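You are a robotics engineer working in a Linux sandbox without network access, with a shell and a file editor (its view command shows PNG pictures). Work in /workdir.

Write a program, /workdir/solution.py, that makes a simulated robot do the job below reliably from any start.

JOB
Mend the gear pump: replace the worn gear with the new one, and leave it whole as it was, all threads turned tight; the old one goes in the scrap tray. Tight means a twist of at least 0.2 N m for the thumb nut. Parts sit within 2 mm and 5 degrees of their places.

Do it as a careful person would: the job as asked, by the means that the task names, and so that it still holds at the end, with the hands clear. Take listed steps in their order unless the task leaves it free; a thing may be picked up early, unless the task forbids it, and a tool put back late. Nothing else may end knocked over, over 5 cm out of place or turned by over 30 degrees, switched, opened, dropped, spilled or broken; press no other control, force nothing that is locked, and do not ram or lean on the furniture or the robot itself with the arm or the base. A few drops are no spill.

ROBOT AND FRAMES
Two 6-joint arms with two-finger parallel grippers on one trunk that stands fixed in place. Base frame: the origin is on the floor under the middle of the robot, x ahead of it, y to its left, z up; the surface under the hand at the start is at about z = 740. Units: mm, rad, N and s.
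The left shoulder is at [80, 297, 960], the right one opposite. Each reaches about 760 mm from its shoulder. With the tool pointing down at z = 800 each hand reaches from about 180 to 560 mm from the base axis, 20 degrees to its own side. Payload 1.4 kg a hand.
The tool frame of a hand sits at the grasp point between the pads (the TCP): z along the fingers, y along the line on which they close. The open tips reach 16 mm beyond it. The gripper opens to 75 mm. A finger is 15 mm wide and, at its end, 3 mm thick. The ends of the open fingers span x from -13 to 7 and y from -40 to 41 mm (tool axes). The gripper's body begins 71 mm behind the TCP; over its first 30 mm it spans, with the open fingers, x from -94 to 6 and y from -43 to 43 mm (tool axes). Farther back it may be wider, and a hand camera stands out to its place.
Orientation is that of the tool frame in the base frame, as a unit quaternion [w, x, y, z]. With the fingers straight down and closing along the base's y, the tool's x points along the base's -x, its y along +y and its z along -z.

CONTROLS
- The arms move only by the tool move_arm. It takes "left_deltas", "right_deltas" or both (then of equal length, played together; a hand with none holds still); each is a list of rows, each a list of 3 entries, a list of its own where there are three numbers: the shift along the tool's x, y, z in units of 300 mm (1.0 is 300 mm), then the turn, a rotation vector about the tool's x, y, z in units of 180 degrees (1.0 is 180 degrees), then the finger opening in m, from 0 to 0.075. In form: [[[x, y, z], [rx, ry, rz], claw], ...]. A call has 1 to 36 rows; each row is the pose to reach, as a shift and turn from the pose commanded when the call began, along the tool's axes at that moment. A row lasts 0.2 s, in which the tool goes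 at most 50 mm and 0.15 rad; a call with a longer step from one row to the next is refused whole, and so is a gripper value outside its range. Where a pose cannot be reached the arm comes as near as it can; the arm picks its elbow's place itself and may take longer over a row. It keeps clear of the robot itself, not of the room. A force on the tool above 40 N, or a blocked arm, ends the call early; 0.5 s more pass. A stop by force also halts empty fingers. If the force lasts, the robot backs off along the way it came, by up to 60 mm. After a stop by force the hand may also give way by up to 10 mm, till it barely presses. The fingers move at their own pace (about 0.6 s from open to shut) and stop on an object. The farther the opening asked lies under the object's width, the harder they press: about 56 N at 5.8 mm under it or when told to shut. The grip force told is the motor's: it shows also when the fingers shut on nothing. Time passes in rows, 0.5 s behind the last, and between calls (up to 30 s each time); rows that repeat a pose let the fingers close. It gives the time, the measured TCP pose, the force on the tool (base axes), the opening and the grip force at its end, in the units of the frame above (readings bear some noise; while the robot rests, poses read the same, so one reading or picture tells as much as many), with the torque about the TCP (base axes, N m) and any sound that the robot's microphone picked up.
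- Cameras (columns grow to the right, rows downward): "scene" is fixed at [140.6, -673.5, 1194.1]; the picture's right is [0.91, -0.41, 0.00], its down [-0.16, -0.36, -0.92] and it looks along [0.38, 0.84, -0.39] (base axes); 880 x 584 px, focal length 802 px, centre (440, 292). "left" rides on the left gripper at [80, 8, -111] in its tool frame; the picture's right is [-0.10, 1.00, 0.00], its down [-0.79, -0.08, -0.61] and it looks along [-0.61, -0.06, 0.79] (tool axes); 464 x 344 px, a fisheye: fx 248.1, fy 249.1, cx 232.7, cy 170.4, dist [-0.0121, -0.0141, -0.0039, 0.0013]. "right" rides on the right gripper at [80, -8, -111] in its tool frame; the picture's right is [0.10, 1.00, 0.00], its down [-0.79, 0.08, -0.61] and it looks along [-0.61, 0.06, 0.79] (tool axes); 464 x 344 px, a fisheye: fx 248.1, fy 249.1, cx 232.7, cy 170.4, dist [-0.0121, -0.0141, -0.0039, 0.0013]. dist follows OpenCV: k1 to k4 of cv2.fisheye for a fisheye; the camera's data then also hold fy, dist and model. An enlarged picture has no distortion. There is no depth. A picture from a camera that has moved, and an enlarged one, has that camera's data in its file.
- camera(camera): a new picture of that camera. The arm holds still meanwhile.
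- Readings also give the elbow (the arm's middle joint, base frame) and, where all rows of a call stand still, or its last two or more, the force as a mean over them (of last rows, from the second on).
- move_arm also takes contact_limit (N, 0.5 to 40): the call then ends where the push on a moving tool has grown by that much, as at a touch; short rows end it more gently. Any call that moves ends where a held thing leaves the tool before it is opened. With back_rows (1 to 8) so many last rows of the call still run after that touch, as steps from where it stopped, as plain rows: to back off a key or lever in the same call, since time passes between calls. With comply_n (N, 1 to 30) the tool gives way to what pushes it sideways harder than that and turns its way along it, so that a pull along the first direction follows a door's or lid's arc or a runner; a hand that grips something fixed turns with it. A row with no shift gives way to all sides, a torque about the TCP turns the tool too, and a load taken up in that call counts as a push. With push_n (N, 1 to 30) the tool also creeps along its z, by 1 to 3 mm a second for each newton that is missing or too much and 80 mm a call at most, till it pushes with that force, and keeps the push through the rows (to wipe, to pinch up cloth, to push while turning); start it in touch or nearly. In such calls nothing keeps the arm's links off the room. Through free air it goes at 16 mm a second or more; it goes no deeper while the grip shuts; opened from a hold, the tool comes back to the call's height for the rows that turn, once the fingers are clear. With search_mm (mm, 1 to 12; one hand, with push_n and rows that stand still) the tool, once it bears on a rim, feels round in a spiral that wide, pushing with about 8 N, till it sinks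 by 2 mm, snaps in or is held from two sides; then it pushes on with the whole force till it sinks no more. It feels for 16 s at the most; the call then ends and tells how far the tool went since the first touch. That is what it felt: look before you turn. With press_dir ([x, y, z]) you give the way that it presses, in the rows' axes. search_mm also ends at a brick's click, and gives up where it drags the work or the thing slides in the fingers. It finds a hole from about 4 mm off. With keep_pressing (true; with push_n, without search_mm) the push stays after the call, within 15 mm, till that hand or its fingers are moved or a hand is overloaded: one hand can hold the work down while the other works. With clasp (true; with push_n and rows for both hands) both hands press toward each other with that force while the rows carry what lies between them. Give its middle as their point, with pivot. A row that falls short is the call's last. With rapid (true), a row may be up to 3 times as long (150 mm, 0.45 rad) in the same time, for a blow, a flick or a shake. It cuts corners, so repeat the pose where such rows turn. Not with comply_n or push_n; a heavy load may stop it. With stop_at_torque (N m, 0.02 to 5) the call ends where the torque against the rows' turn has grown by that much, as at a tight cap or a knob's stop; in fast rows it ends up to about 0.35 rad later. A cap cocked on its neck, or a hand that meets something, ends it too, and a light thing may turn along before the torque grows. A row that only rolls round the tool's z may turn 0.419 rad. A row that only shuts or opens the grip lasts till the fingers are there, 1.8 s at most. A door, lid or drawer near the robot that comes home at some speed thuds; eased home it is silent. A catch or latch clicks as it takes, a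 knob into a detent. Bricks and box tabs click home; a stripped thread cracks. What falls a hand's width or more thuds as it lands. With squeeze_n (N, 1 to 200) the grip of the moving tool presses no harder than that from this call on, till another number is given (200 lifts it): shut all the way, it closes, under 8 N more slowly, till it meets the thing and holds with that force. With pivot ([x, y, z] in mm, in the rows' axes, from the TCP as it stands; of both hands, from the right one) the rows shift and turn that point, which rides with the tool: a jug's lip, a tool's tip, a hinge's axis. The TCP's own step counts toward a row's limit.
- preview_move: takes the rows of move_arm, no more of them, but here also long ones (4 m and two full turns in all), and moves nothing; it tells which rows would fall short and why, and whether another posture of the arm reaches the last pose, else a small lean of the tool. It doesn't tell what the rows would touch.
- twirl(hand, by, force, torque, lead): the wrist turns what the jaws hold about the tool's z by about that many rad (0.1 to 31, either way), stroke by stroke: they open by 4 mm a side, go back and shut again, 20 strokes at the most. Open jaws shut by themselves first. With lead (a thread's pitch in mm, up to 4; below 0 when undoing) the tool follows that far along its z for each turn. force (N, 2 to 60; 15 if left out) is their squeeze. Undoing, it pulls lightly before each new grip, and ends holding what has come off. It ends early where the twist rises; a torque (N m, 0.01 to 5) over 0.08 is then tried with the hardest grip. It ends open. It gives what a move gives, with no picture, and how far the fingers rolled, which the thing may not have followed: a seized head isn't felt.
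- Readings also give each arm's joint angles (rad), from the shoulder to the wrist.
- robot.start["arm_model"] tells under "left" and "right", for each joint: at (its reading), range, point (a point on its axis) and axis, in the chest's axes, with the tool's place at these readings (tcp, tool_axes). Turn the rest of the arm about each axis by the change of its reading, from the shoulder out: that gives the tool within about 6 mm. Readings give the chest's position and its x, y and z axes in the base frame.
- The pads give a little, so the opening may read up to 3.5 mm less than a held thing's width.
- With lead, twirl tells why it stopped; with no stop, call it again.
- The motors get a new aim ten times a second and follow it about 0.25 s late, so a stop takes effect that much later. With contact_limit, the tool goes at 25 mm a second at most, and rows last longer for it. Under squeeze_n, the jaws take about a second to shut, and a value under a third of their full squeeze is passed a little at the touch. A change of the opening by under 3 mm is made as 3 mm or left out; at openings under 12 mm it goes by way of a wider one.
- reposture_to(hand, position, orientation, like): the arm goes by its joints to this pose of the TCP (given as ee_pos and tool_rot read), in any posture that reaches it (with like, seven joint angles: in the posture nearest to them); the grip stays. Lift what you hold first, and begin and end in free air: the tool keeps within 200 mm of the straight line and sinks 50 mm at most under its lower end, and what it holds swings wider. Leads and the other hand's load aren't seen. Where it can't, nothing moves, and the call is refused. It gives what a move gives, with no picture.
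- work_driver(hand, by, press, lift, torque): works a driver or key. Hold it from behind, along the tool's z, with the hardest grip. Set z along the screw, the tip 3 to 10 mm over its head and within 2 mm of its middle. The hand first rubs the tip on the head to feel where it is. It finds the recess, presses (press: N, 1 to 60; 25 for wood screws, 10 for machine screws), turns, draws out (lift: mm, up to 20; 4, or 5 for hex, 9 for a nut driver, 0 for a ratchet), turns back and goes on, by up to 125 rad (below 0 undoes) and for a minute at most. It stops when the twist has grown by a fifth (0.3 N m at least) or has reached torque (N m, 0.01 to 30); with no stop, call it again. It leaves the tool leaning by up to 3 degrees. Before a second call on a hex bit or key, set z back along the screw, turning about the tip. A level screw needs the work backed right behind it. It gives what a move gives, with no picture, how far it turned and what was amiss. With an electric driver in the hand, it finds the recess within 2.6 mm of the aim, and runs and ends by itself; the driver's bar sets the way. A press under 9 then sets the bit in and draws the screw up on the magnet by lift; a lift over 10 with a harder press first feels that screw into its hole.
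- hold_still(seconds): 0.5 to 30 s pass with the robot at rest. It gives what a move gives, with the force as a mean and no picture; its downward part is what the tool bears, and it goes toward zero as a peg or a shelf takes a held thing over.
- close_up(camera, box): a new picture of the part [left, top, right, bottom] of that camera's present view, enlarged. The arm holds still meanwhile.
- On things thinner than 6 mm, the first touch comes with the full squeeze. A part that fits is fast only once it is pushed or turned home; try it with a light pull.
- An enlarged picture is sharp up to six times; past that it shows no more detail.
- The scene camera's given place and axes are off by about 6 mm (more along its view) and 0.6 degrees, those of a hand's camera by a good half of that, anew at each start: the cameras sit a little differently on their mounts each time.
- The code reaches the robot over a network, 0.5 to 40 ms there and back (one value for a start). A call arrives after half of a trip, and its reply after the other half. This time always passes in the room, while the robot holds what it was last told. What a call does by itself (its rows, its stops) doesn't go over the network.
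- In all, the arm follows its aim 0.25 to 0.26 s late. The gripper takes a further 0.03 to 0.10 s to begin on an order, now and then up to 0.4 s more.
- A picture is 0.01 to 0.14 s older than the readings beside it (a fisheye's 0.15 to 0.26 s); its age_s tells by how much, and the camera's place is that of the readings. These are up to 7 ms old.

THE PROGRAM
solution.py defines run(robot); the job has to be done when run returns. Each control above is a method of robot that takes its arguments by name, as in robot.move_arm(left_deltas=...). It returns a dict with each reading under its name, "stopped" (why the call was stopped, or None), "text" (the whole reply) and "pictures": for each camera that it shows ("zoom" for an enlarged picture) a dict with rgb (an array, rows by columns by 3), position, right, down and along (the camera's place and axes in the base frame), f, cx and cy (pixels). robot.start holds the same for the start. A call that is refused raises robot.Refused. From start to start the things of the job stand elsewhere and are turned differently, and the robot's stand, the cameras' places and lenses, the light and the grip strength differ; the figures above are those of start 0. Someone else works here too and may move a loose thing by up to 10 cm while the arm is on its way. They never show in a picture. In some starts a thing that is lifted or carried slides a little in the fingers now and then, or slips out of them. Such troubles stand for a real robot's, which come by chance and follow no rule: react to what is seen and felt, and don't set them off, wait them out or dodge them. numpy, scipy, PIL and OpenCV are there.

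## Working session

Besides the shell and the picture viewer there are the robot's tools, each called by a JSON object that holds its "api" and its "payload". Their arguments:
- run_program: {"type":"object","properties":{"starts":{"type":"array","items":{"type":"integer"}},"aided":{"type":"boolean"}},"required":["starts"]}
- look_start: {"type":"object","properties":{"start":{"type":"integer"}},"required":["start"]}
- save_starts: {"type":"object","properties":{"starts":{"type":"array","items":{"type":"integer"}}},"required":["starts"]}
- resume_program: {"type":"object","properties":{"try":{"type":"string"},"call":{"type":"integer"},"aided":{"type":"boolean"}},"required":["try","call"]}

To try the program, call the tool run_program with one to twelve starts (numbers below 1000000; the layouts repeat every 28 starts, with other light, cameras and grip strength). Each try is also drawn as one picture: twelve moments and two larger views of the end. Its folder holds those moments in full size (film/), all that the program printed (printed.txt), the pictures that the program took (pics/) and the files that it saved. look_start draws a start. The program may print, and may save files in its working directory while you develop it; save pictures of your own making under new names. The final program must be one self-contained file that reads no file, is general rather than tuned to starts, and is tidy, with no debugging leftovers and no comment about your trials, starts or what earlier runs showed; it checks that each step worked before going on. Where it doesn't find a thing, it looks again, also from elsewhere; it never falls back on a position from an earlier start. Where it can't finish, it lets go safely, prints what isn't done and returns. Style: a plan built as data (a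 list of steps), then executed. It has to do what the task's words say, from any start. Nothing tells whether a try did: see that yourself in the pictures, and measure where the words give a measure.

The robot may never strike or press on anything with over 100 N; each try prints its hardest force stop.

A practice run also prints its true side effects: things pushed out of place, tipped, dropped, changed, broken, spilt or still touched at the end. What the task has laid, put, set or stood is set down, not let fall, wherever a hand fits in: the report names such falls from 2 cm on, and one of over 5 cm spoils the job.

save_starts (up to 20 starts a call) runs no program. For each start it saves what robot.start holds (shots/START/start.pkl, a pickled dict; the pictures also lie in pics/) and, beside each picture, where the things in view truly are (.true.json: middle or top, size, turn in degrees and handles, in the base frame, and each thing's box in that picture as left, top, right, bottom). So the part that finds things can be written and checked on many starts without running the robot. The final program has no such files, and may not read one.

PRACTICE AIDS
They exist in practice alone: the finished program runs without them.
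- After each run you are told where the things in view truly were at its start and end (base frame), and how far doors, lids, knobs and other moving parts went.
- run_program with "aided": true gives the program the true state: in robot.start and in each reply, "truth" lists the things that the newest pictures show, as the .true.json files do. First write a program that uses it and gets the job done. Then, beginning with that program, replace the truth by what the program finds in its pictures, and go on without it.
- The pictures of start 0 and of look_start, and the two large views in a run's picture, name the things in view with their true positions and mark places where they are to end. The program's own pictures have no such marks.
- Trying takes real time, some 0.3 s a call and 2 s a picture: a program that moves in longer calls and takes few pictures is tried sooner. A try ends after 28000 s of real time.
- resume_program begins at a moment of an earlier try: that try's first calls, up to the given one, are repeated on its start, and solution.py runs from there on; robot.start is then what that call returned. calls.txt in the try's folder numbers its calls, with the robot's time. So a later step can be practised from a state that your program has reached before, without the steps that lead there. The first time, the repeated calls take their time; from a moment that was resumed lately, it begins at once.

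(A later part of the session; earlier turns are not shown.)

```bash
cd /workdir/dev; cat job.py
```

```text
# ---------------------------------------------------------------- seeing and carrying

Way = namedtuple("Way", "cost yaw pitch grip goal")
NO_WAY = Way(np.inf, 0, 0, None, None)
EASY_PITCH = np.radians(15)
VANTAGES = [(320, 120), (290, 320), (400, -30), (420, 200), (270, -100), (270, 450), (420, -200), (420, 380)]
LOOKOUTS = [((-50, 0, 150), 0, 15), ((-20, 70, 150), -1.3, 10), ((-20, -70, 150), 1.3, 10), ((60, 0, 180), 0, -5)]
SLOPE = 1.9
COARSE, FINE = (4, 2.5, 1.5, 1, 0.6, 0.35), (2, 1.2, 0.6, 0.35)


class Bench:
    """What is known of the things on the table, and the skills of finding, taking and placing them."""

    def __init__(self, robot):
        self.left, self.right = Arm(robot, "left"), Arm(robot, "right")
        self.pump, self.holder, self.tray = Thing("pump"), Thing("gear holder"), Thing("scrap tray")
        self.new_gear, self.worn_gear, self.sound_gear = Thing("new gear"), Thing("worn gear"), Thing("sound gear")
        self.plate, self.cover = Thing("wear plate", pose([0, 0, PLATE_SEAT])), Thing("cover", pose([0, 0, COVER_SEAT]))
        self.nuts = [Thing("thumb nut", pose([x, y, NUT_SEAT])) for x, y in STUDS]
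        self.things = [self.pump, self.holder, self.tray, self.new_gear, self.worn_gear, self.sound_gear,
                       self.plate, self.cover, *self.nuts]
        self.bare_votes, self.clutter = np.zeros((2, *CELLS.shape[:2]))
        self.zone = np.ones(CELLS.shape[:2], bool)
        self.update_pump()

    def update_pump(self):
        seated = [thing for thing in self.things if thing.seat is not None]
        self.pump.parts = [(HOUSING, pose())] + [(thing.shape, thing.seat) for thing in seated]
        if self.pump.frame is not None:
            for thing in seated:
                thing.frame, thing.lost = self.pump.frame @ thing.seat, False

    def standing(self, *but):
        """The things that rest at known places."""
        return [thing for thing in self.things if thing.frame is not None and not thing.lost
                and thing not in (self.left.held, self.right.held, *but)]

    def blockers(self, arm, thing):
        """What may hide a thing from the arm's camera."""
        others = [other for other in self.standing(thing) if not (thing is self.pump and other.seat is not None)]
        held = [(arm.held.shape, arm.tool @ arm.hold)] if arm.held else []
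        return arm.fingers() + held + [(other.shape, other.frame) for other in others]

    def sight(self, arm, reach=10, view=None):
        """Corrects the arm from a close picture of its landmark; returns the picture if that worked."""
        mark = self.pump if arm is self.left else self.tray
        if view is None:
            arm.pause()
            view = arm.close_view(mark.cloud(arm.landmark), reach)
        guesses = [arm.landmark @ upright((0, 0, 0), yaw) for yaw in ((-0.08, 0, 0.08) if reach > 20 else (0,))]
        fit = search([view], mark.parts, guesses, reach, (8, 8, 8, 4, 4, 4), self.blockers(arm, mark), 2,
                     widths=COARSE if reach > 10 else FINE)
        before = arm.tool; shot('sight', view, mark.parts, fit, self.blockers(arm, mark))  #DEV
        if fit.score < 0.4 or fit.count < 80:
            log(f'  sight FAILED {fit.score:.2f} {fit.count}')  #DEV
            return self.sight(arm, 25, view) if reach < 25 else None
        arm.anchor(fit)
        log(f'  sight {fit.score:.2f} {fit.count} corr', dd(difference(arm.tool, before)))  #DEV
        mark.frame = arm.landmark
        self.update_pump()
        return view.seen_from(arm.tool @ arm.mount)

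    def recognise(self, arm, thing, guesses, reach):
        """Takes a close picture around the guessed frames; if it shows the thing, notes where."""
        view = arm.close_view(np.vstack([thing.cloud(guess) for guess in guesses]), reach + 4)
        blockers = self.blockers(arm, thing)
        tilt = 4 if arm.landmark is None else 1.5
        spread = (10, 10, 3, 8, 8, 10) if tilt_of(guesses[-1]) > 15 else (10, 10, 2 * tilt, tilt, tilt, 8)
        fit = search([view], thing.parts, guesses, reach, spread, blockers, max(1.5, reach / 14),
                     min(4 + len(guesses) // 8, 14), (2.5, 1.2, 0.6, 0.35) if thing.round else COARSE)
        whole = len(visible_edges(view, thing.parts, fit.frame, ())[0])
        found = (fit.score > (0.48 if thing.round or thing.lost else 0.4) and fit.count > max(50, 0.55 * whole)
                 and self.is_likely(arm, thing, fit.frame, [view], blockers))
        shot(thing.name, view, thing.parts, fit, blockers)  #DEV
        log(f'  look {thing.name} {found} {fit.score:.2f} {fit.count}/{whole} at', fit.frame[:3, 3], f'tilt {tilt_of(fit.frame):.0f} yaw {np.degrees(yaw_of(fit.frame)):.0f}')  #DEV
        if found:
            if thing.frame is not None and not thing.round and abs(wrap(yaw_of(fit.frame) - yaw_of(thing.frame))) > np.pi / 2:
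                fit.frame = fit.frame @ upright((0, 0, 0), np.pi)
            thing.frame, thing.lost = fit.frame, False
        return found

    def is_likely(self, arm, thing, frame, views, blockers):
        """Whether a loose part, fitted with this frame, has the right colour and stands where no other part does."""
        if not thing.kind.weight:
            return True
        centre = apply(frame, thing.shape.centre)
        taken = thing.round and any(np.linalg.norm(other.middle - centre) < 0.6 * other.shape.radius
                                    for other in self.standing(thing) if other.round)
        log(f'    colour {colour_share(views, arm.table_colour, thing, frame, blockers):.2f} taken {taken}')  #DEV
        return not taken and colour_share(views, arm.table_colour, thing, frame, blockers) > 0.5

    def may_be_unseen(self, arm, thing):
        """Whether a thing may still lie where it was, though the camera doesn't make it out there."""
        view, blockers = arm.close_view(thing.cloud(thing.frame), 10), self.blockers(arm, thing)
        hidden = len(visible_edges(view, thing.parts, thing.frame, blockers)[0]) < 25
        return hidden or self.is_likely(arm, thing, thing.frame, [view], blockers)

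    def look(self, arm, thing, reach=14):
        """Looks closely at a thing where it is thought to be."""
        if thing.seat is not None:
            return self.sight(arm) is not None
        if thing.astray:
            pump_seen = self.sight(arm) is not None
            return self.recognise(arm, thing, [thing.frame], 6) or (pump_seen and self.may_be_unseen(arm, thing))
        arm.pause()
        point = [*thing.middle[:2], TABLE]
        return ((not thing.lost and self.recognise(arm, thing, [thing.frame], reach))
                or self.recognise(arm, thing, list(thing.poses(point)), 25))

    def scan(self, arm, vantage, wanted):
        """Looks over the table from a high place, notes where it is bare, and looks for the lost things.

        Returns the places that looked likely.
        """
        self.travel(arm, arm.within_reach(tool_pose([*vantage, TABLE + 240], 0, np.radians(10))), 75)
        arm.pause()
        view = arm.wide_view()
        hand, hints = hand_clouds(arm.tool, arm.width), []
        hidden = hand + [thing.cloud(thing.frame) for thing in self.standing()]
        table = table_colour(view, hidden)
        arm.table_colours.append(table)
        if arm.landmark is not None:
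            tint = from_above(view, tints(view, table, hidden), 0)
            self.bare_votes += (tint[..., 3] > 0.9) * np.where(looks_bare(tint), 1, -0.7)
        for thing in wanted:
            if thing.lost:
                tint = tints(view, table, hand + [other.cloud(other.frame) for other in self.standing(self.tray)])
                for point in likely_places(view, tint, thing.kind, self.zone & (self.clutter < 45) & (self.room_to_roll() > -20)):
                    hints.append(point)
                    if self.recognise(arm, thing, list(thing.poses(point)), 20 + thing.shape.radius / 5):
                        break
        return hints

    def find(self, arm, thing):
        """Looks for a thing from one place after another: first near where it was last seen, at last with the other arm."""
        other, pump = self.left if arm is self.right else self.right, self.pump.frame[:3, 3]
        vantages = [(by, (x, y * by.sign)) for by in (arm, other) for x, y in VANTAGES]
        loose, fell, circled = thing.kind.weight > 0, thing.astray, []
        thing.lost, thing.astray = True, False
        if thing.frame is not None:
            vantages[:0] = [(arm, thing.middle[:2] + off) for off in ((-70, 0), (-110, 110), (-110, -110), (30, 0))]
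            if fell and np.linalg.norm((thing.middle - pump)[:2]) < 110:
                self.find_fallen(thing, pump)
        for by, vantage in vantages:
            if not thing.lost:
                break
            hints = [point for point in self.scan(by, vantage, [thing])[:1] if all(np.linalg.norm(point - old) > 40 for old in circled)]
            if fell and not thing.lost and self.gaps_to_others(thing, thing.cloud(thing.frame)).min() < 12:
                self.find_fallen(thing, thing.middle)
            elif loose and thing.lost and hints and len(circled) < 4:
                circled += hints
                self.find_fallen(thing, hints[0])
        if loose and thing.lost:
            self.find_fallen(thing, pump)
        if thing.lost:
            raise Trouble(f"the {thing.name} was not found")
        self.clutter = np.minimum(self.clutter, SLOPE * np.maximum(self.room_beside([thing]) - 15, 0))

    def find_fallen(self, thing, about, again=True):
        """Looks from several sides for a thing that may lie on or against something else."""
        about, views, clues = np.array([*about[:2], TABLE]), [], []
        arm = self.left if about[1] > -60 else self.right
        if not arm.table_colours:
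            self.scan(arm, about[:2] - [70, 0], [])
        box = box_points((-55, -80, 0), (55, 80, 70), (2, 2, 2)) * (1 if again else 0.4)
        for off, yaw, pitch in LOOKOUTS:
            self.travel(arm, arm.within_reach(tool_pose(about + off, yaw, np.radians(pitch))), 75)
            if arm.landmark is not None:
                self.sight(arm)
            views.insert(0, arm.close_view(about + box + 20 * UP * (not again), 20 + thing.shape.radius))
            clues.insert(0, (self.colour_signs if thing.round else self.unexplained)(arm, views[0], thing))
        blockers = [(other.shape, other.frame) for other in self.standing(thing)]
        frames = (self.by_silhouette if thing.round else self.by_edges)(thing, about, views, clues)
        if thing.shape is GEAR and np.linalg.norm((about - self.pump.frame[:3, 3])[:2]) < 60:
            frames += [self.pump.frame @ upright([*bore, GEAR_SEAT + rise], yaw)
                       for bore in BORES for rise in (0, 10) for yaw in np.radians([0, 10, 20])]
        fits = [align(views, thing.parts, frame, frame, (8, 8, 8, 10, 10, 10), blockers, FINE if thing.round else COARSE) for frame in frames]
        fits = [fit for fit in fits if fit.count > 100 and self.may_rest(thing, fit.frame, np.zeros((1, 3)))[0]]
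        fit = max(fits, key=lambda fit: fit.score, default=Fit(pose()))
        log(f'  fallen {thing.name} {fit.score:.2f} {fit.count} at', apply(fit.frame, thing.shape.centre), f'tilt {tilt_of(fit.frame):.0f}'); [shot(f'fallen{k}', v, thing.parts, fit, blockers) for k, v in enumerate(views)]  #DEV
        if fit.score > 0.2 and self.is_likely(arm, thing, fit.frame, views, blockers):
            if fit.score > (0.3 if thing.round else 0.38):
                thing.frame, thing.lost, thing.astray = fit.frame, False, True
            if again and (fit.score < 0.45 or np.linalg.norm((thing.middle - about)[:2]) > 60):
                self.find_fallen(thing, apply(fit.frame, thing.shape.centre), False)

    def colour_signs(self, arm, view, thing):
        """For each pixel: 1 if it has the lost thing's colour, -1 if not, and 0 where that tells nothing."""
        alike = [other.cloud(other.frame) for other in self.standing(thing) if other.kind.tint is thing.kind.tint]
        alike += [apply(self.pump.frame, cap) for cap in PORT_CAPS if thing.kind.tint is BRASS]
        tint = tints(view, arm.table_colour, hand_clouds(arm.tool, arm.width) + alike)
        match = colour_match(tint * [0.6, 0.6, 1, 1, 1], thing.kind)
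        return np.float32(np.maximum(2 * match - 1, tint[..., 4] - 1) * tint[..., 3])

    def unexplained(self, arm, view, thing):
        """A view in which only those edges count that may be the lost thing's."""
        tint = tints(view, arm.table_colour, hand_clouds(arm.tool, arm.width))
        weights = np.ones(tint.shape[:2])
        if thing.kind.tint is not GREY:
            weights = ndimage.maximum_filter(np.maximum(colour_match(tint, thing.kind), 0.65 * tint[..., 4]), 9)
        pixels = np.stack(np.meshgrid(np.arange(tint.shape[1]), np.arange(tint.shape[0])), -1)
        weights *= self.is_clear_of_clutter(view.at_height(pixels, TABLE))
        points, tangents = visible_edges(view, [(other.shape, other.frame) for other in self.standing(thing)], pose(), ())
        for start, end in zip(*(np.int32(view.project(points + way * tangents)) for way in (-1.7, 1.7))):
            cv2.line(weights, start, end, 0.15, 3)
        return view.heeding(cv2.GaussianBlur(np.float32(weights * tint[..., 3]), (0, 0), 1.5))

    def is_clear_of_clutter(self, points):
        cells = (points - CELLS[0, 0])[..., :2] / CELL
        return ndimage.map_coordinates(self.clutter, cells.T, order=0, mode="nearest").T < 10

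    def gaps_to_others(self, thing, points):
        """How far the points lie from the other things."""
        gaps = np.full(len(points), np.inf)
        for other in self.standing(thing):
            if np.linalg.norm(other.middle - points.mean(0)) < other.shape.radius + 200:
                gaps = np.minimum(gaps, other.shape.distance(apply(inverse(other.frame), points)))
        return gaps

    def may_rest(self, thing, frame, shifts):
        """At which shifts of frame the thing is borne by the table or another thing, and not inside either."""
        rim = thing.cloud(frame) + shifts[:, None]
        core = (rim + apply(frame, thing.shape.centre) + shifts[:, None]) / 2
        inside = ~self.is_open_air(thing, core)
        gaps = self.gaps_to_others(thing, rim.reshape(-1, 3)).reshape(len(shifts), -1).min(1)
        lowest = rim[..., 2].min(1) - TABLE
        return (np.minimum(gaps, lowest) < 12) & (lowest > -8) & (inside.mean(1) < 0.3)

    def is_open_air(self, thing, points):
        return ~np.any([other.shape.contains(apply(inverse(other.frame), points)) for other in self.standing(thing)], 0)

    def by_silhouette(self, thing, about, views, signs):
        """Rough frames in which a round thing best covers its colour in all views."""
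        points = about + box_points((-110, -130, 6), (110, 130, 96), (56, 66, 23))
        points = points[self.is_open_air(thing, points) & self.is_clear_of_clutter(points)]
< truncated lines 239-277 >
...       return

    def clearance(self, tool, opening, arm=None):
        """The least gap from the hand, with what the arm holds, to the table and the things on it."""
        own = hand_points(opening)
        points, margins = apply(tool, own), 0.07 * (16 - own[:, 2])
        if arm and arm.held:
            cloud = arm.held.cloud(tool @ arm.hold)
            points, margins = np.vstack([points, cloud]), np.r_[margins, np.zeros(len(cloud))]
        heights = ndimage.map_coordinates(self.clutter, ((points - CELLS[0, 0])[:, :2] / CELL).T, order=1, mode="nearest")
        gaps = points[:, 2] - TABLE - heights
        for thing in self.standing():
            if np.linalg.norm(thing.frame[:3, 3] - tool[:3, 3]) < thing.shape.radius + 200:
                gaps = np.minimum(gaps, thing.shape.distance(apply(inverse(thing.frame), points)))
        return (gaps - margins).min()

    def room_beside(self, things):
        """How far each cell of the table lies from these things."""
        room = np.full(CELLS.shape[:2], np.inf)
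        for thing in things:
            local = apply(inverse(upright(thing.middle, yaw_of(thing.face_up))), CELLS)[..., :2]
            half = thing.shape.radius * 0.8 if thing.round else thing.shape.box[1, :2] + 20 * (thing is self.pump)
            room = np.minimum(room, np.linalg.norm(np.maximum(np.abs(local) - half, 0), axis=-1))
        return room

    def room_to_roll(self):
        """How far each cell lies from the table's front edge."""
        rows = np.mean(self.bare_votes > 0, 1)
        return CELLS[..., 0] - CELLS[np.argmax(rows > rows.max() / 2), 0, 0]

    def note_clutter(self):
        """Takes all else that stands beside and behind the pump for a steep hill, to be kept clear of."""
        other = (self.bare_votes < 0) & (self.room_beside(self.standing()) > 20) & (CELLS[..., 0] > self.pump.frame[0, 3])
        other = cv2.morphologyEx(other.astype(np.uint8), cv2.MORPH_CLOSE, np.ones((7, 7), np.uint8))
        self.clutter = np.minimum(SLOPE * CELL * np.maximum(ndimage.distance_transform_edt(other) - 2, 0), 200)

    def park(self, arm):
        if not arm.parked:
            self.travel(arm, tool_pose([270, 380 * arm.sign, TABLE + 240], 0, EASY_PITCH), 75)
            arm.parked = True

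    def travel(self, arm, target, opening=None):
        """Goes to target over what lies on the way; a held thing is carried no higher than it has to be."""
        other = self.right if arm is self.left else self.left
        if target[1, 3] * arm.sign < 370:
            self.park(other)
        arm.parked, start = False, arm.aim
        width, gap = opening or arm.width, 14 if arm.held else 24
        way = [start, *arm.way(start, target, 20)]
        heights = np.array([frame[2, 3] for frame in way])
        levels = np.full(len(way), heights.min()) if arm.held else heights.copy()
        for index, frame in enumerate(way):
            while levels[index] < TABLE + 240:
                lack = gap - self.clearance(raised(frame, levels[index] - heights[index]), width, arm)
                if lack <= 0:
                    break
                levels[index] += max(lack, 3)
        apart = np.abs(np.subtract.outer(range(len(way)), range(len(way))))
        levels[[0, -1]] = np.maximum(levels, heights)[[0, -1]]
        levels = (levels - (24 if arm.held else 6) * np.maximum(apart - 1, 0)).max(1)
        way = [arm.within_reach(raised(frame, rise), 2) for frame, rise in zip(way, levels - heights)]
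        if levels[0] > heights[0] + 1:
            arm.move(way[0], pace=12)
        arm.move(*way[1:], target, opening=opening, pace=32)

    def strain(self, arm, thing, tool, hover):
        """How awkward it is to have the hand at a thing in this pose; infinite if it can't be had."""
        slack = min(arm.slack(tool), arm.slack(raised(tool, hover))) - 2 * thing.kind.weight
        gap = self.clearance(tool, thing.opening()) if slack > 1 else -1
        if gap < 0:
            return np.inf
        pitch = -np.arcsin(np.clip(tool[2, 0], -1, 1))
        sideways = arm.heading(tool) - arm.bearing(tool[:3, 3])
        return 12 / slack + 2 / (gap + 1) + 0.2 * sideways ** 2 + 3 * (pitch - np.radians(10)) ** 2

    def grasps(self, arm, thing, pitches=range(-35, 50, 5)):
        """The ways in which the arm can take a thing by the best grip that there is room for, the easiest first."""
        for thing.grip in thing.grips():
            found = {}
            for pitch in np.radians(pitches):
                for yaw in np.radians(range(0, 360, 15)):
                    tool = thing.grasp(yaw, pitch)
                    key = (round(arm.heading(tool), 3), pitch)
                    if key not in found:
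                        failures = sum(np.linalg.norm(difference(tool, old)[3:]) < 0.3 for old in thing.failed_grasps)
                        found[key] = Way(self.strain(arm, thing, tool, 35) + 2 * failures, *key, thing.grip, None)
            if any(way.cost < np.inf for way in found.values()):
                return sorted(way for way in found.values() if way.cost < np.inf)
        return []

    def best_goal(self, arm, thing, hold, place, frame):
        """The easiest pose of the tool that has the thing, held so, at its place."""
        best, back = (np.inf, None), inverse(hold)
        if tilt_of(frame) > 150:
            frame = frame @ back @ pose(axes=turn([0, 0.6, 0])) @ hold
        for spin in np.radians(range(0, 360, 15 if place.period < np.pi else 360)):
            goal = place.frame_for(thing, upright((0, 0, 0), spin) @ frame) @ back
            best = min(best, (self.strain(arm, thing, goal, place.hover), goal), key=lambda item: item[0])
        return best

    def best_way(self, arm, thing, place, grasps):
        best, tried = NO_WAY, set()
        was_lost, thing.lost = thing.lost, True
        for way in grasps:
            key = way.pitch if thing.round and tilt_of(thing.frame) < 15 else way
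            if way.cost < best.cost and key not in tried:
                tried.add(key)
                thing.grip = way.grip
                hold = inverse(thing.grasp(way.yaw, way.pitch)) @ thing.frame
                cost, goal = self.best_goal(arm, thing, hold, place, thing.frame)
                if way.cost + cost < best.cost:
                    best = way._replace(cost=way.cost + cost, goal=goal)
        thing.lost = was_lost
        return best

    def free_spots(self, thing, arms, count=4):
        """Bare places with room for a thing, in easy reach of the arms and near the pump."""
        room = ndimage.distance_transform_edt(np.pad((self.bare_votes > 0) & self.zone, 1))[1:-1, 1:-1] * CELL
        room = np.minimum(room, self.room_beside(self.standing(thing)))
        need = thing.shape.radius + (30 if thing.shape is GEAR else 18)
        near = self.pump.frame[:3, 3] + [-70, 150 if arms == {self.left} else -150, 0]
        cost = np.linalg.norm(CELLS - near, axis=-1) + 12 * np.maximum(need - room, 0)
        for arm in arms:
            cost += 3 * np.maximum(np.abs(np.linalg.norm((CELLS - arm.base)[..., :2], axis=-1) - 360) - 60, 0)
        if thing.round:
            cost += 1.5 * np.maximum(130 - self.room_to_roll(), 0)
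        cost[room < need - 16] = np.inf
        spots = []
        while len(spots) < count and cost.min() < np.inf:
            spots.append(CELLS.reshape(-1, 3)[cost.argmin()])
            cost[np.linalg.norm(CELLS - spots[-1], axis=-1) < 50] = np.inf
        return spots

    def take(self, arm, thing, way):
        """Closes the hand on a thing after a look from just above it, and takes over its weight."""
        thing.grip = way.grip
        opening = thing.opening()
        roomy = self.clearance(thing.grasp(way.yaw, way.pitch, 20), 75) > 4
        self.travel(arm, thing.grasp(way.yaw, way.pitch, 40), 75 if roomy else opening)
        thing.failed_grasps.append(thing.grasp(way.yaw, way.pitch))
        for rise in (20, 0):
            before = thing.frame
            if not self.look(arm, thing, 26 if rise else 10):
                thing.lost = thing.seat is None
                raise Trouble(f"the {thing.name} was not seen where it had been")
            moved = np.linalg.norm(thing.middle - apply(before, thing.shape.centre))
            if moved > (35 if rise else 12) or thing.frame[:3, 2] @ before[:3, 2] < 0.9:
                raise Trouble(f"the {thing.name} has moved")
            if not rise:
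                arm.settle(thing.grasp(way.yaw, way.pitch, 18), opening=opening, within=2.5, height=4)
            arm.settle(thing.grasp(way.yaw, way.pitch, rise), pace=8, within=1.2 if not rise else 3, height=1 if not rise else 4)
        self.close_on(arm, thing)
        self.lift(arm)
        thing.failed_grasps.clear()

    def close_on(self, arm, thing):
        height, width = thing.grip.height, thing.grip.width
        arm.grip(0)
        log(f'  closed on {thing.name} w {arm.width:.1f} F', arm.force, arm.torque)  #DEV
        if not width - 4 < arm.width < width + 3:
            arm.grip(thing.opening())
            thing.astray = thing.seat is None
            raise Trouble(f"the fingers missed the {thing.name}")
        hold = inverse(arm.tool) @ thing.frame
        arm.lever = apply(hold, [0, 0, height]) * [1, 0, 1]
        arm.hold = shifted(hold, arm.lever - apply(hold, [0, 0, height]))
        arm.held, arm.held_width, arm.hold_seen = thing, arm.width, False

    def lift(self, arm):
        """Raises the held thing clear of its seat or of the table."""
        thing, start = arm.held, arm.tool
        arm.t0 = _R[0].t  #DEV
        arm.goal = arm.read
        arm.exert(*np.outer([0.5, 1], thing.kind.weight * UP))
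        for rise in (16, 24, 32):
            arm.move(raised(start, rise), pace=4)
            log('  lifted', dd(difference(arm.tool, start)), arm.force)  #DEV
            if arm.tool[2, 3] > start[2, 3] + 5:
                break
        else:
            self.let_go(arm)
            raise Trouble(f"the {thing.name} did not come up")
        arm.settle(raised(start, 12 + (thing.kind.entry + 4 if thing.seat is not None or thing.astray else 8)), pace=4, within=3, height=4)
        thing.seat, thing.astray = None, False
        self.update_pump()

    def let_go(self, arm):
        thing = arm.held
        arm.relax()
        thing.frame, arm.held = arm.tool @ arm.hold, None
        arm.grip(arm.width + thing.grip.play)
        self.update_pump()

    def goal_at(self, arm, place, rough):
        return place.frame_for(arm.held, rough @ arm.hold) @ inverse(arm.hold)

    def set_down(self, arm, spot, rough):
        """Lowers the held thing till the top bears it, and lets go."""
        thing = arm.held
        self.travel(arm, raised(self.goal_at(arm, spot, rough), 22))
        self.check_grip(arm)
        goal = self.goal_at(arm, spot, rough)
        arm.settle(raised(goal, 7), within=2.5, pace=8)
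        arm.move(goal, pace=3)
        arm.exert(*np.outer(np.linspace(thing.kind.weight, -1.2, 4)[1:], UP))
        log('  down', dd(difference(arm.tool, goal)), arm.force)  #DEV
        if arm.tool[2, 3] > goal[2, 3] + 12:
            self.bare_votes[np.linalg.norm((CELLS - spot.point)[..., :2], axis=-1) < thing.shape.radius] = -1
            arm.exert(thing.kind.weight * UP)
            raise Trouble(f"something lies where the {thing.name} was to go")
        self.let_go(arm)
        thing.frame = spot.frame_for(thing, thing.frame)
        if spot.tilt in thing.kind.topples:
            thing.lost = True
            arm.move(arm.within_reach(arm.aim @ pose([0, 0, -70])), pace=8)

    def put_aside(self, arm):
        thing, frame = arm.held, arm.tool @ arm.hold
        for tilt in sorted(thing.kind.rests + thing.kind.topples, key=lambda tilt: abs(tilt - tilt_of(frame))):
            for spot in (Spot(point, tilt) for point in self.free_spots(thing, {arm}, 8)):
                cost, goal = self.best_goal(arm, thing, arm.hold, spot, frame)
                if cost < 9:
                    return self.set_down(arm, spot, goal)
        raise Trouble(f"there is no free place for the {thing.name}")

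    def make_ready(self, arm):
        """Before the right arm works it takes its bearings from the tray, which may have been moved."""
        if arm is self.right and arm.parked:
            self.find(arm, self.tray)
            arm.set_landmark(self.tray.frame)
            for off, yaw in (((-90, 50, 170), -0.5), ((-70, -40, 150), 0.5)):
                self.sight(arm, 14)
                self.travel(arm, arm.within_reach(tool_pose(self.tray.frame[:3, 3] + off, yaw, EASY_PITCH)), 75)
            if self.sight(arm, 14) is None:
                raise Trouble("the scrap tray was not seen well")

    def pass_on(self, thing, arm):
        """Moves a thing to a free place within the arm's reach, as near upright as one grasp allows; tells if it could."""
        tilt, options = tilt_of(thing.frame), []
        rests = [rest for rest in thing.kind.rests + thing.kind.topples if rest < tilt + 10]
        for carrier in (self.left, self.right) if thing.seat is None else (self.left,):
            grasps = self.grasps(carrier, thing)
            for rest in rests if grasps else []:
                users = {carrier, arm} if rest < 150 else {self.left, self.right}
                for spot in (Spot(point, rest) for point in self.free_spots(thing, users)):
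                    way = self.best_way(carrier, thing, spot, grasps)
                    options.append((way.cost + spot.tilt / 8 + 3 * (carrier is not arm), carrier, spot, way))
        cost, carrier, spot, way = min(options, key=lambda option: option[0], default=(np.inf, 0, 0, 0))
        if cost == np.inf:
            return False
        log(f'  relay {thing.name} by {carrier.side} to', spot.point, spot.tilt, f'cost {way.cost:.2f}', np.degrees([way.yaw, way.pitch]), tuple(way.grip)[1:], 'goal pitch', -np.degrees(np.arcsin(way.goal[2, 0])).round())  #DEV
        self.make_ready(carrier)
        self.take(carrier, thing, way)
        self.set_down(carrier, spot, way.goal)
        self.travel(carrier, carrier.within_reach(tool_pose(spot.point + 110 * UP, carrier.bearing(spot.point), EASY_PITCH)), 75)
        if not self.look(carrier, thing):
            self.find(carrier, thing)
        return True

    def bring_near(self, arm, thing, place, pitches=range(-35, 50, 5)):
        """Sets a thing upright and passes it on by way of the table, till the arm can take it to place."""
        for count in range(7):
            way = self.best_way(arm, thing, place, self.grasps(arm, thing, pitches)) if tilt_of(thing.frame) < 15 else NO_WAY
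            log(f'  direct {thing.name} cost {way.cost:.2f}', np.degrees([way.yaw, way.pitch]))  #DEV
            if way.cost < 3 + 2 * count or not self.pass_on(thing, arm):
                break
        else:
            way = NO_WAY
        if way is NO_WAY:
            raise Trouble(f"neither arm can bring the {thing.name} to its place")
        return way
```

```bash
cd /workdir/dev; sed -n 236,280p job.py; cat main.py devrun.py
```

```text
        """Rough frames in which a round thing best covers its colour in all views."""
        points = about + box_points((-110, -130, 6), (110, 130, 96), (56, 66, 23))
        points = points[self.is_open_air(thing, points) & self.is_clear_of_clutter(points)]
        placed = [item for point in blobs(views, signs, points, thing.shape.radius) for item in silhouette_fits(views, signs, thing, point)]
        frames = [frame for score, frame in sorted(placed, key=lambda item: -item[0]) if score > 50]
        tilts = [round(tilt_of(frame)) for frame in frames]
        return [frame for rank, frame in enumerate(frames) if rank < 20 or tilts[:rank].count(tilts[rank]) < 2]

    def by_edges(self, thing, about, views, heeded):
        """Rough frames of a flat thing: places found in the first view are followed along its rays in the others."""
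        centre, placed = thing.shape.centre, []
        guesses = [pose(about + 45 * UP - axes @ centre, axes) for axes in thing.tumbles()]
        starts = [item for guess in guesses for item in best_shifts(heeded[0], thing.parts, guess, 120, (), 5, 80)]
        for _, frame in sorted(starts, key=lambda item: -item[0])[:400]:
            shifts = np.outer(np.arange(-48, 49, 3), unit(apply(frame, centre) - views[0].eye))
            scores = sum(shift_scores(view, thing.parts, frame, shifts, (), 5, 80) for view in heeded)
            scores *= self.may_rest(thing, frame, shifts)
            placed.append((scores.max(), shifted(frame, shifts[scores.argmax()])))
        frames = [frame for _, frame in sorted(placed, key=lambda item: -item[0])[:16]]
        return frames + [frame @ TURNED_OVER for frame in frames if thing is self.cover]

    def check_grip(self, arm, view=None):
        """Measures how the held thing sits in the fingers."""
        thing = arm.held
        if view is None:
            arm.pause()
            view = arm.close_view(thing.cloud(arm.tool @ arm.hold), 10)
        view, blockers = view.seen_from(arm.mount), fingers(arm.width)
        point = arm.hold[:3, :3].T @ (arm.lever - arm.hold[:3, 3])
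        for tips, slides in (((0,), (0, 4)), (range(-30, 31, 6), (0, 5, 10))):
            guesses = [nudged(arm.hold, np.r_[0, 0, slide, 0, np.radians(tip), 0], point) for tip in tips for slide in slides]
            if thing.kind.shape is GEAR:
                guesses = [guess @ upright((0, 0, 0), yaw) for guess in guesses for yaw in np.radians([-10, 0, 10])]
            fit = search([view], thing.parts, guesses, 4 + len(tips) // 2, (3, 1.5, 3, 2, 5, 4), blockers, 1, 3 + len(tips) // 2, FINE)
            shot('held', view, thing.parts, fit, blockers)  #DEV
            log(f'  held {thing.name} {fit.score:.2f} {fit.count} moved', dd(difference(fit.frame, arm.hold)), f'tilt {tilt_of(arm.tool @ fit.frame):.1f} w {arm.width:.1f}')  #DEV
            if fit.score > 0.5:
                change = difference(fit.frame, arm.hold)
                slight = np.linalg.norm(change[:3]) + 30 * np.linalg.norm(change[3:]) < 2.5
                arm.hold = displaced(arm.hold, change / 2) if slight and arm.hold_seen else fit.frame
                arm.hold_seen = True
                return

    def clearance(self, tool, opening, arm=None):
        """The least gap from the hand, with what the arm holds, to the table and the things on it."""

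TRIES = 6


def carry_out(job, robot, label, action, *args):
    """Tries a step of the plan till it has worked; tells if it did."""
    for _ in range(TRIES):
        try:
            job.recover()
            action(job, *args)
            return True
        except (Trouble, robot.Refused, ValueError, cv2.error) as trouble:
            log('TROUBLE', trouble); isinstance(trouble, Trouble) or log(__import__('traceback').format_exc())  #DEV
            print(f"While trying to {label}: {trouble}.")
    return False


def run(robot):
    robot = Counting(robot)  #DEV
    job = Job(robot)
    for index, step in enumerate(PLAN):
        mark(job, index); log('STEP', index, step[0], 'call', _R[0].n, 't', _R[0].t)  #DEV
        if not carry_out(job, robot, *step):
            for leave in (job.empty_hands, job.clear_hands):
                try:
                    leave()
                except (Trouble, robot.Refused) as trouble:
                    print(f"While leaving off: {trouble}.")
            print("Not done:", "; ".join(step[0] for step in PLAN[index:]))
            return
    print("The pump is mended, and the worn gear is in the scrap tray.")

_STEP=[0];_DROPS={}
def play(job, first, last):
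    for index in range(first, last):
        mark(job, index); log('STEP', index, PLAN[index][0], 'call', _R[0].n, 't', _R[0].t); _STEP[0]=index
        if not carry_out(job, _R[0], *PLAN[index]):
            print('FAILED at', index); return
    mark(job, last)
_send=Arm.send
def _dropping(self, commands, opening=None, **options):
    thing=self.held;when=_DROPS.get(_STEP[0])
    if thing is not None and when is not None and thing.seat is None:
        if not hasattr(thing,'t1') or thing.t1[0]!=_STEP[0]: thing.t1=(_STEP[0],0)
        rows=thing.t1[1];thing.t1=(_STEP[0],rows+len(commands))
        if rows+len(commands)>when:
            del _DROPS[_STEP[0]];k=max(1,when-rows)
            _send(self,commands[:k],opening,**options);self.held=None
            _send(self,commands[k-1:k],min(75,self.width+14));_send(self,commands[k-1:k],0);self.held=thing
            self.check_hold()
    return _send(self,commands,opening,**options)
Arm.send=_dropping
def upgrade(job):
    for t in job.things:
        t.astray=getattr(t,'astray',False);t.failed_grasps=getattr(t,'failed_grasps',[])
        if t.grip is not None and len(t.grip)==8 and t.grip.aside==20: t.grip=t.grip._replace(aside=0)
        if not isinstance(getattr(t,'grip',None),tuple): t.grip=t.kind.grips[0]
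    for a in (job.left,job.right):
        if not hasattr(a,'border'): a.border=job.pump.frame[1,3]+WORK_ZONE[1] if a is job.left else np.inf
        if not hasattr(a,'table_colours'): a.table_colours=[np.zeros(3)]
    if not hasattr(job,'zone'): job.zone=(CELLS[...,1]>job.pump.frame[1,3]-560)&(CELLS[...,1]<job.pump.frame[1,3]+460)
    if job.clutter.shape!=CELLS.shape[:2]: job.clutter,job.bare_votes=(np.pad(a,((0,0),(50,10))) for a in (job.clutter,job.bare_votes))
    return job
```

```bash
cd /workdir/dev; cat steps.py
```

```text
# ---------------------------------------------------------------- the job

THREAD, HEAD, TIGHT = 6.0, 19.5, 0.45
WORK_ZONE = np.array([-560, 480])  # the work keeps within these distances from the pump, to its right and left


class Job(Bench):
    """The steps of the repair. Each can be begun anew from whatever state a trouble has left."""

    def ready_hands(self):
        for arm in (self.right, self.left):
            self.park(arm)
            for yaw in (0.5, -0.5, 0):
                arm.pause()
                if arm.calibrate():
                    break
                arm.move(tool_pose(arm.aim[:3, 3], yaw, EASY_PITCH))

    def over_pump(self, off, yaw, reach=10):
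        arm = self.left
        self.travel(arm, arm.within_reach(tool_pose(self.pump.frame[:3, 3] + off, yaw, EASY_PITCH)), 75)
        return self.sight(arm, reach)

    def find_pump(self):
        arm = self.left
        arm.landmark, self.pump.lost = None, True
        for vantage in VANTAGES:
            self.scan(arm, vantage, [self.holder, self.pump])
            if not self.pump.lost:
                break
        else:
            raise Trouble("the pump was not found")
        self.holder.lost = True
        arm.set_landmark(self.pump.frame)
        right, arm.border = self.pump.frame[1, 3] + WORK_ZONE
        self.zone = (CELLS[..., 1] > right) & (CELLS[..., 1] < arm.border - 20)
        self.sight(arm, 30)
        views = [self.over_pump(off, yaw, 14) for off, yaw in
                 (((-50, 0, 170), 0), ((-40, 70, 140), -1.1), ((-40, -70, 140), 0.9), ((-30, 0, 130), 0))]
        if sum(view is not None for view in views) < 3:
            raise Trouble("the pump was not seen well")

    def survey(self):
        wanted = [self.tray, self.holder, self.new_gear]
        x, y = self.pump.frame[:2, 3]
        for count, vantage in enumerate([(x - 170, y + 200), (x - 170, y), (x - 170, y - 200), (x - 70, y - 260)] + VANTAGES):
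            self.scan(self.left, vantage, wanted)
            if count >= 3 and not any(thing.lost for thing in wanted):
                break
        for thing in (self.tray, self.new_gear):
            if thing.lost:
                self.find(self.right, thing)
        self.note_clutter()
        Image.fromarray(np.uint8(np.dstack([self.clutter, (self.bare_votes > 0) * 120, self.clutter * 0]))[::-1, ::-1]).save('map.png')  #DEV

    def lay_out_new_gear(self):
        self.bring_near(self.left, self.new_gear, Seat(self.pump, pose([0, 0, 75]), 0), range(0, 30, 5))

    def sweep(self, stud):
        """The pitch, and the least and greatest yaw, with which the left hand can turn the nut on a stud."""
        arm, head, best = self.left, apply(self.pump.frame, [*stud, NUT_SEAT + HEAD]), (0, None)
        yaws = arm.bearing(head) + np.radians(np.arange(-130, 131, 5))
        for pitch in np.radians([15, 20, 25, 30]):
            fits = [min(arm.slack(tool_pose(head + rise * UP, yaw, pitch, 9.5)) for rise in (-5, 30)) > 7 for yaw in yaws]
            runs, count = ndimage.label(fits)
            for run in range(1, count + 1):
                if np.sum(runs == run) > best[0] + 6:
                    best = np.sum(runs == run), (pitch, *yaws[runs == run][[0, -1]])
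        if best[1] is None:
            raise Trouble("a thumb nut is out of reach")
        return best[1]

    def stroke(self, nut, pitch, start, end, **options):
        """Turns the held nut from one yaw to another, following the thread; returns why it stopped early, if it did."""
        arm, rise = self.left, (end - start) / (2 * np.pi)
        stopped = arm.move(nut.grasp(end, pitch, rise), depth=9.5, **options)
        nut.seat = raised(nut.seat, (arm.heading(arm.tool) - start) / (2 * np.pi))
        self.update_pump()
        return stopped

    def grip_nut(self, nut, yaw, pitch):
        arm, nut.grip = self.left, NUT_GRIPS[0]
        self.travel(arm, nut.grasp(yaw, pitch, 32), 75)
        if self.sight(arm) is None:
            raise Trouble("the pump was not seen well")
        arm.settle(nut.grasp(yaw, pitch, 20), opening=48, within=3, height=4)
        arm.settle(nut.grasp(yaw, pitch, 8), pace=8, within=2.5, height=3)
        arm.settle(nut.grasp(yaw, pitch), opening=36, pace=4, height=1.2)
        self.close_on(arm, nut)

    def regrip(self, nut, yaw, pitch):
        arm = self.left
        arm.held, arm.effort = None, np.zeros(3)
        arm.grip(36)
        arm.settle(nut.grasp(yaw, pitch), depth=9.5, within=3.5, height=2.5)
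        self.close_on(arm, nut)

    def unscrew(self, index):
        arm, nut = self.left, self.nuts[index]
        if nut.seat is not None:
            pitch, low, high = self.sweep(STUDS[index])
            log('sweep', np.degrees([pitch, low, high]))  #DEV
            self.grip_nut(nut, low, pitch)
            for _ in range(int(2.2 * THREAD * 2 * np.pi / (high - low))):
                start = arm.tool
                arm.effort = 3.5 * UP * (nut.seat[2, 3] > NUT_SEAT + THREAD / 2)
                self.stroke(nut, pitch, low, high)
                log(f'  stroke z {nut.seat[2, 3]:.1f} rose {arm.tool[2, 3] - start[2, 3]:.1f}', dd(difference(arm.tool, arm.aim)), arm.force, arm.torque)  #DEV
                if arm.tool[2, 3] - start[2, 3] > 5:
                    break
                nut.seat[2, 3] = min(nut.seat[2, 3], NUT_SEAT + THREAD)
                self.regrip(nut, low, pitch)
            else:
                raise Trouble("a thumb nut does not come off")
            arm.effort = nut.kind.weight * UP
            arm.settle(nut.grasp(high, pitch, 18), pace=4, within=3, height=4)
            nut.seat = None
            self.update_pump()
            self.put_aside(arm)

    def lift_off(self, name, side):
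        """Moves a part from the pump to where the arm on that side can fetch it."""
        thing = getattr(self, name)
        if thing.seat is not None and not self.pass_on(thing, getattr(self, side)):
            raise Trouble(f"the {thing.name} can't be moved aside")

    def gear_in(self, view, bore):
        """The fit of the gear in a bore, in the pump's frame, and how brown the gear's face is."""
        blockers = self.left.fingers() + [(HOUSING, self.pump.frame)]
        guesses = [self.pump.frame @ upright([*bore, GEAR_SEAT], yaw) for yaw in np.radians(range(0, 30, 5))]
        fit = search([view], self.worn_gear.parts, guesses, 1, (0.6, 0.6, 0.6, 1, 1, 6), blockers, 1, 6, (1, 0.6, 0.35))
        face = apply(self.pump.frame, np.c_[arc(*bore, 12), np.full(36, PLATE_SEAT)])
        red, _, blue = np.log(np.median(sample(view.rgb, view.project(face)[None])[0], 0) + 8.0)
        shot(f'bore{bore[1]}', view, self.worn_gear.parts, fit, blockers)  #DEV
        log(f'  bore {bore} {fit.score:.2f} {fit.count} phase {np.degrees(yaw_of(inverse(self.pump.frame) @ fit.frame)):.1f} brown {red - blue:.2f}')  #DEV
        return upright([*bore, GEAR_SEAT], yaw_of(inverse(self.pump.frame) @ fit.frame)), fit.score, red - blue

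    def views_of_gears(self):
        for off, yaw in (((-20, 0, 120), 0), ((10, 0, 110), 0.3), ((0, 30, 120), -1.0), ((0, -30, 120), 1.0)):
            view = self.over_pump(off, yaw)
            if view is not None:
                yield view

    def tell_gears_apart(self):
        for view in self.views_of_gears():
            sound, worn = sorted((self.gear_in(view, bore) for bore in BORES), key=lambda gear: gear[2])
            if worn[2] - sound[2] > 0.15 and min(worn[1], sound[1]) > 0.4:
                self.worn_gear.seat, self.sound_gear.seat = worn[0], sound[0]
                return self.update_pump()
        raise Trouble("the worn gear can't be told from the sound one")

    def in_tray(self):
        gear = self.worn_gear
        local = apply(inverse(self.tray.frame) @ gear.frame, GEAR.centre)
        return not gear.lost and np.all(np.abs(local) < [60, 45, 34])

    def scrap_worn_gear(self):
        arm, gear = self.right, self.worn_gear
        self.make_ready(arm)
        if not self.in_tray():
            way = self.bring_near(arm, gear, Spot(self.tray.frame[:3, 3] + 4 * UP))
            self.make_ready(arm)
            self.take(arm, gear, way)
            self.travel(arm, raised(way.goal, 40))
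            if self.sight(arm, 25) is None:
                raise Trouble("the scrap tray has moved")
            self.set_down(arm, Spot(self.tray.frame[:3, 3] + 4 * UP), way.goal)
            self.travel(arm, arm.within_reach(raised(arm.aim, 70)), 75)
            gear.lost = not self.look(arm, gear)
        if not self.in_tray():
            raise Trouble("the worn gear is not seen in the scrap tray")

    def height_over(self, seat):
        arm = self.left
        return (arm.tool @ arm.hold)[2, 3] - seat.point[2]

    def line_up(self, seat, rough):
        """Brings the held thing just over its seat by sight; returns the tool's pose for the thing seated."""
        arm, entry = self.left, self.left.held.kind.entry
        for count in range(5):
            self.sight(arm)
            self.check_grip(arm)
            goal = self.goal_at(arm, seat, rough)
            miss = difference(seat.frame_for(arm.held, arm.tool @ arm.hold), arm.tool @ arm.hold)
            log('  line up', dd(miss))  #DEV
            off = np.linalg.norm(miss[:2]) + 25 * abs(miss[5])
            if count == 4 or (off < 0.7 + 0.2 * count and np.linalg.norm(miss[3:5]) < 0.03 and -miss[2] < entry + 6):
                return goal
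            if off > 3:
                arm.settle(raised(goal, max(-miss[2], entry + 4)), pace=6)
            arm.settle(raised(goal, entry + 3.5), pace=6, within=0.6, height=1.2)

    def slide_in(self, seat, goal, end):
        """Lowers the held thing in short steps, against its drift, and stirs it where it catches; tells if it got down."""
        arm, kind = self.left, self.left.held.kind
        stalls, push = 0, 0.0
        while stalls < 9 and self.height_over(seat) > end + 1.5:
            height = self.height_over(seat)
            entered = height < kind.entry - 2.5
            if entered:
                goal = shifted(goal, (arm.tool[:3, 3] - goal[:3, 3]) * [0.5, 0.5, 0])
            arm.goal = arm.read_for(raised(goal, max(end, height - (4 if entered else 2))))
            stir = arc(0, 0, 0.25 * stalls)[::4] * (-1) ** stalls if stalls > 2 else []
            arm.exert(*[[x, y, kind.weight - push] for x, y in [*stir, (0, 0), (0, 0)]])
            miss = difference(arm.goal, arm.read)
            arm.trim += miss * [0.5, 0.5, 0, 0.5, 0.5, 0.5] * (not entered)
            sank = height - self.height_over(seat)
            log(f'  slide stalls {stalls} push {push:.1f} height {self.height_over(seat):.1f}', dd(-miss), arm.force)  #DEV
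            stalls += sank < 0.7
            push = min(push + 0.5, 1.5 + entered) if sank < 0.7 else max(push - 0.3 * (sank > 3), 0)
        return self.height_over(seat) <= end + 3

    def insert(self, seat, rough, end):
        """Lets the held thing slide into its seat, down to the height end over it."""
        arm, thing = self.left, self.left.held
        self.travel(arm, raised(self.goal_at(arm, seat, rough), seat.hover))
        for _ in range(6):
            goal = self.line_up(seat, rough)
            trim = arm.trim.copy()
            if self.slide_in(seat, goal, end):
                return
            arm.trim, arm.effort = trim, thing.kind.weight * UP
            arm.settle(raised(goal, thing.kind.entry + 6), pace=4, within=2, height=3)
        raise Trouble(f"the {thing.name} does not go into its place")

    def lies_in(self, thing, local):
        """Looks whether a part lies in the pump as it should; if not, it counts as lost."""
        thing.seat, thing.astray = local, False
        self.update_pump()
        for off, yaw in (((-50, 0, 110), 0), ((-40, 50, 110), -0.9), ((-40, -50, 110), 0.9)):
            view = self.over_pump(off, yaw)
            if view is not None:
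                guesses = [self.pump.frame @ raised(local, rise) for rise in (0, 4, 9, 15, 22)]
                blockers = self.blockers(self.left, thing)
                fit = search([view], thing.parts, guesses, 2, (0.7, 0.7, 3, 2, 2, 4), blockers, 1, 8, FINE)
                shot('seated', view, thing.parts, fit, blockers)  #DEV
                fit.frame = inverse(self.pump.frame) @ fit.frame
                log(f'  seated {thing.name} {fit.score:.2f} {fit.count}', dd(difference(fit.frame, local)))  #DEV
                if (fit.score > 0.42 and abs(fit.frame[2, 3] - local[2, 3]) < 2 and tilt_of(fit.frame) < 3
                        and self.is_likely(self.left, thing, thing.frame, [view], blockers)):
                    return True
        thing.seat, thing.lost, thing.astray = None, True, True
        self.update_pump()
        return False

    def fit_part(self, thing, local, period):
        arm, seat = self.left, Seat(self.pump, local, period)
        way = self.bring_near(arm, thing, seat, range(0, 35, 5))
        self.take(arm, thing, way)
        self.insert(seat, way.goal, 0)
        arm.exert(-2 * UP)
        log(f'  home {self.height_over(seat):.1f}')  #DEV
        self.let_go(arm)
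        if not self.lies_in(thing, local):
            raise Trouble(f"the {thing.name} does not lie as it should")

    def fit_new_gear(self):
        for view in self.views_of_gears():
            seat, score, _ = self.gear_in(view, self.sound_gear.seat[:2, 3])
            if score > 0.4:
                self.sound_gear.seat = seat
                break
        sound = self.sound_gear.seat
        self.fit_part(self.new_gear, upright([0, -sound[1, 3], GEAR_SEAT], np.pi / 12 - yaw_of(sound)), np.pi / 6)

    def put_back(self, name, height):
        self.fit_part(getattr(self, name), pose([0, 0, height]), 2 * np.pi)

    def has_caught(self):
        """Tries the held nut with a light pull."""
        arm = self.left
        before = arm.tool[2, 3]
        arm.exert(3.5 * UP, 3.5 * UP)
        rise = arm.tool[2, 3] - before
        log(f'  pull rose {rise:.1f}')  #DEV
        if rise > 3.5:
            arm.exert(*np.outer([2, 1, 0, -1, -2, -2.5], UP))
        else:
            arm.exert(np.zeros(3))
        return rise <= 3.5

    def start_nut(self, index):
        """Sets a nut on its stud and turns it till its thread has caught."""
        arm, nut = self.left, self.nuts[index]
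        pitch, low, high = self.sweep(STUDS[index])
        seat = Seat(self.pump, pose([*STUDS[index], NUT_SEAT]), 0)
        self.take(arm, nut, self.bring_near(arm, nut, seat, [np.degrees(pitch)]))
        self.insert(seat, tool_pose(seat.point + HEAD * UP, high, pitch, 9.5), THREAD)
        for _ in range(4):
            nut.seat, arm.effort = raised(seat.local, THREAD), -2.5 * UP
            self.update_pump()
            self.stroke(nut, pitch, high, low, stop_at_torque=0.25)
            if self.has_caught():
                return self.regrip(nut, high, pitch)
            if self.height_over(seat) > THREAD + 3:
                break
            self.regrip(nut, high, pitch)
        nut.seat = None
        self.update_pump()
        raise Trouble("the thread of a thumb nut does not catch")

    def screw_on(self, index):
        """Runs a nut down its stud till it meets the cover."""
        arm, nut = self.left, self.nuts[index]
        pitch, low, high = self.sweep(STUDS[index])
        if nut.seat is None:
            self.start_nut(index)
        else:
            self.grip_nut(nut, high, pitch)
        stops = 0
        while nut.seat[2, 3] > NUT_SEAT - 3:
            arm.effort = -2 * UP
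            stops = stops + 1 if self.stroke(nut, pitch, high, low, stop_at_torque=0.25) else 0
            log(f'  stroke z {nut.seat[2, 3]:.1f} tool {arm.tool[2, 3]:.1f}', dd(difference(arm.tool, arm.aim)), arm.force, arm.torque, stops)  #DEV
            if stops and nut.seat[2, 3] < NUT_SEAT + 0.4 * stops + 0.1:
                self.let_go(arm)
                nut.seat[2, 3] = NUT_SEAT
                return self.update_pump()
            if stops == 3:
                break
            self.regrip(nut, high, pitch)
        self.let_go(arm)
        nut.seat[2, 3] = NUT_SEAT + THREAD / 3
        self.unscrew(index)
        raise Trouble("a thumb nut does not run down as it should")

    def tighten(self, index):
        """Turns a nut on in small steps, till the twist is well over what is asked for, friction of the joints included."""
        arm, nut = self.left, self.nuts[index]
        pitch, low, high = self.sweep(STUDS[index])
        first = min(high, (low + high) / 2 + 0.7)
        self.grip_nut(nut, first, pitch)
        for _ in range(4):
            yaw, twists = first, [0, 0]
            while yaw > max(low + 0.1, first - 2):
                yaw -= np.clip(TIGHT - twists[-1], 0.15, 0.4) / 2.5
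                arm.move(nut.grasp(yaw, pitch), depth=9.5)
                lag = arm.heading(arm.tool) - yaw
                twists.append((arm.torque[2] + 10 * lag) / 2)
                log(f'  twist {np.degrees(first - yaw):.0f} {twists[-1]:.2f} lag {np.degrees(lag):.1f}', arm.torque, arm.force, arm.width)  #DEV
                if min(twists[-2:]) > TIGHT:
                    return self.let_go(arm)
            self.regrip(nut, first, pitch)
        raise Trouble("a thumb nut does not get tight")

    def clear_hands(self):
        for arm in (self.left, self.right):
            self.park(arm)

    def empty_hands(self):
        for arm in (self.left, self.right):
            if arm.held and arm.held.seat is not None:
                self.let_go(arm)
            elif arm.held:
                self.put_aside(arm)

    def recover(self):
        """Brings things back in order after a trouble: the hands empty, and each loose part known and on the table."""
        self.empty_hands()
        for thing in (self.new_gear, self.worn_gear, self.plate, self.cover, *self.nuts):
            if thing.astray and thing.seat is not None:
                self.lies_in(thing, thing.seat)
            if thing.frame is not None and (thing.lost or thing.astray):
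                self.find(self.left if thing.frame[1, 3] > -60 else self.right, thing)
                scrapped = thing is self.worn_gear and self.in_tray()
                if thing.astray and not scrapped and not self.pass_on(thing, self.left):
                    raise Trouble(f"the {thing.name} lies where it can't be gripped")
                thing.astray = False


CROSSWISE = (0, 2, 1, 3)
PLAN = [
    ("get the hands ready", Job.ready_hands),
    ("find the pump", Job.find_pump),
    ("find the new gear, the tray and free places", Job.survey),
    ("stand the new gear up within reach", Job.lay_out_new_gear),
    *[(f"take off thumb nut {index + 1}", Job.unscrew, index) for index in range(4)],
    ("take off the cover", Job.lift_off, "cover", "left"),
    ("take off the wear plate", Job.lift_off, "plate", "left"),
    ("tell the worn gear from the sound one", Job.tell_gears_apart),
    ("take out the worn gear", Job.lift_off, "worn_gear", "right"),
    ("put the worn gear in the scrap tray", Job.scrap_worn_gear),
    ("fit the new gear", Job.fit_new_gear),
    ("put the wear plate back", Job.put_back, "plate", PLATE_SEAT),
    ("put the cover back", Job.put_back, "cover", COVER_SEAT),
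    *[(f"screw on thumb nut {index + 1}", Job.screw_on, index) for index in CROSSWISE],
    *[(f"tighten thumb nut {index + 1}", Job.tighten, index) for index in CROSSWISE],
    ("take the hands clear", Job.clear_hands),
]
```

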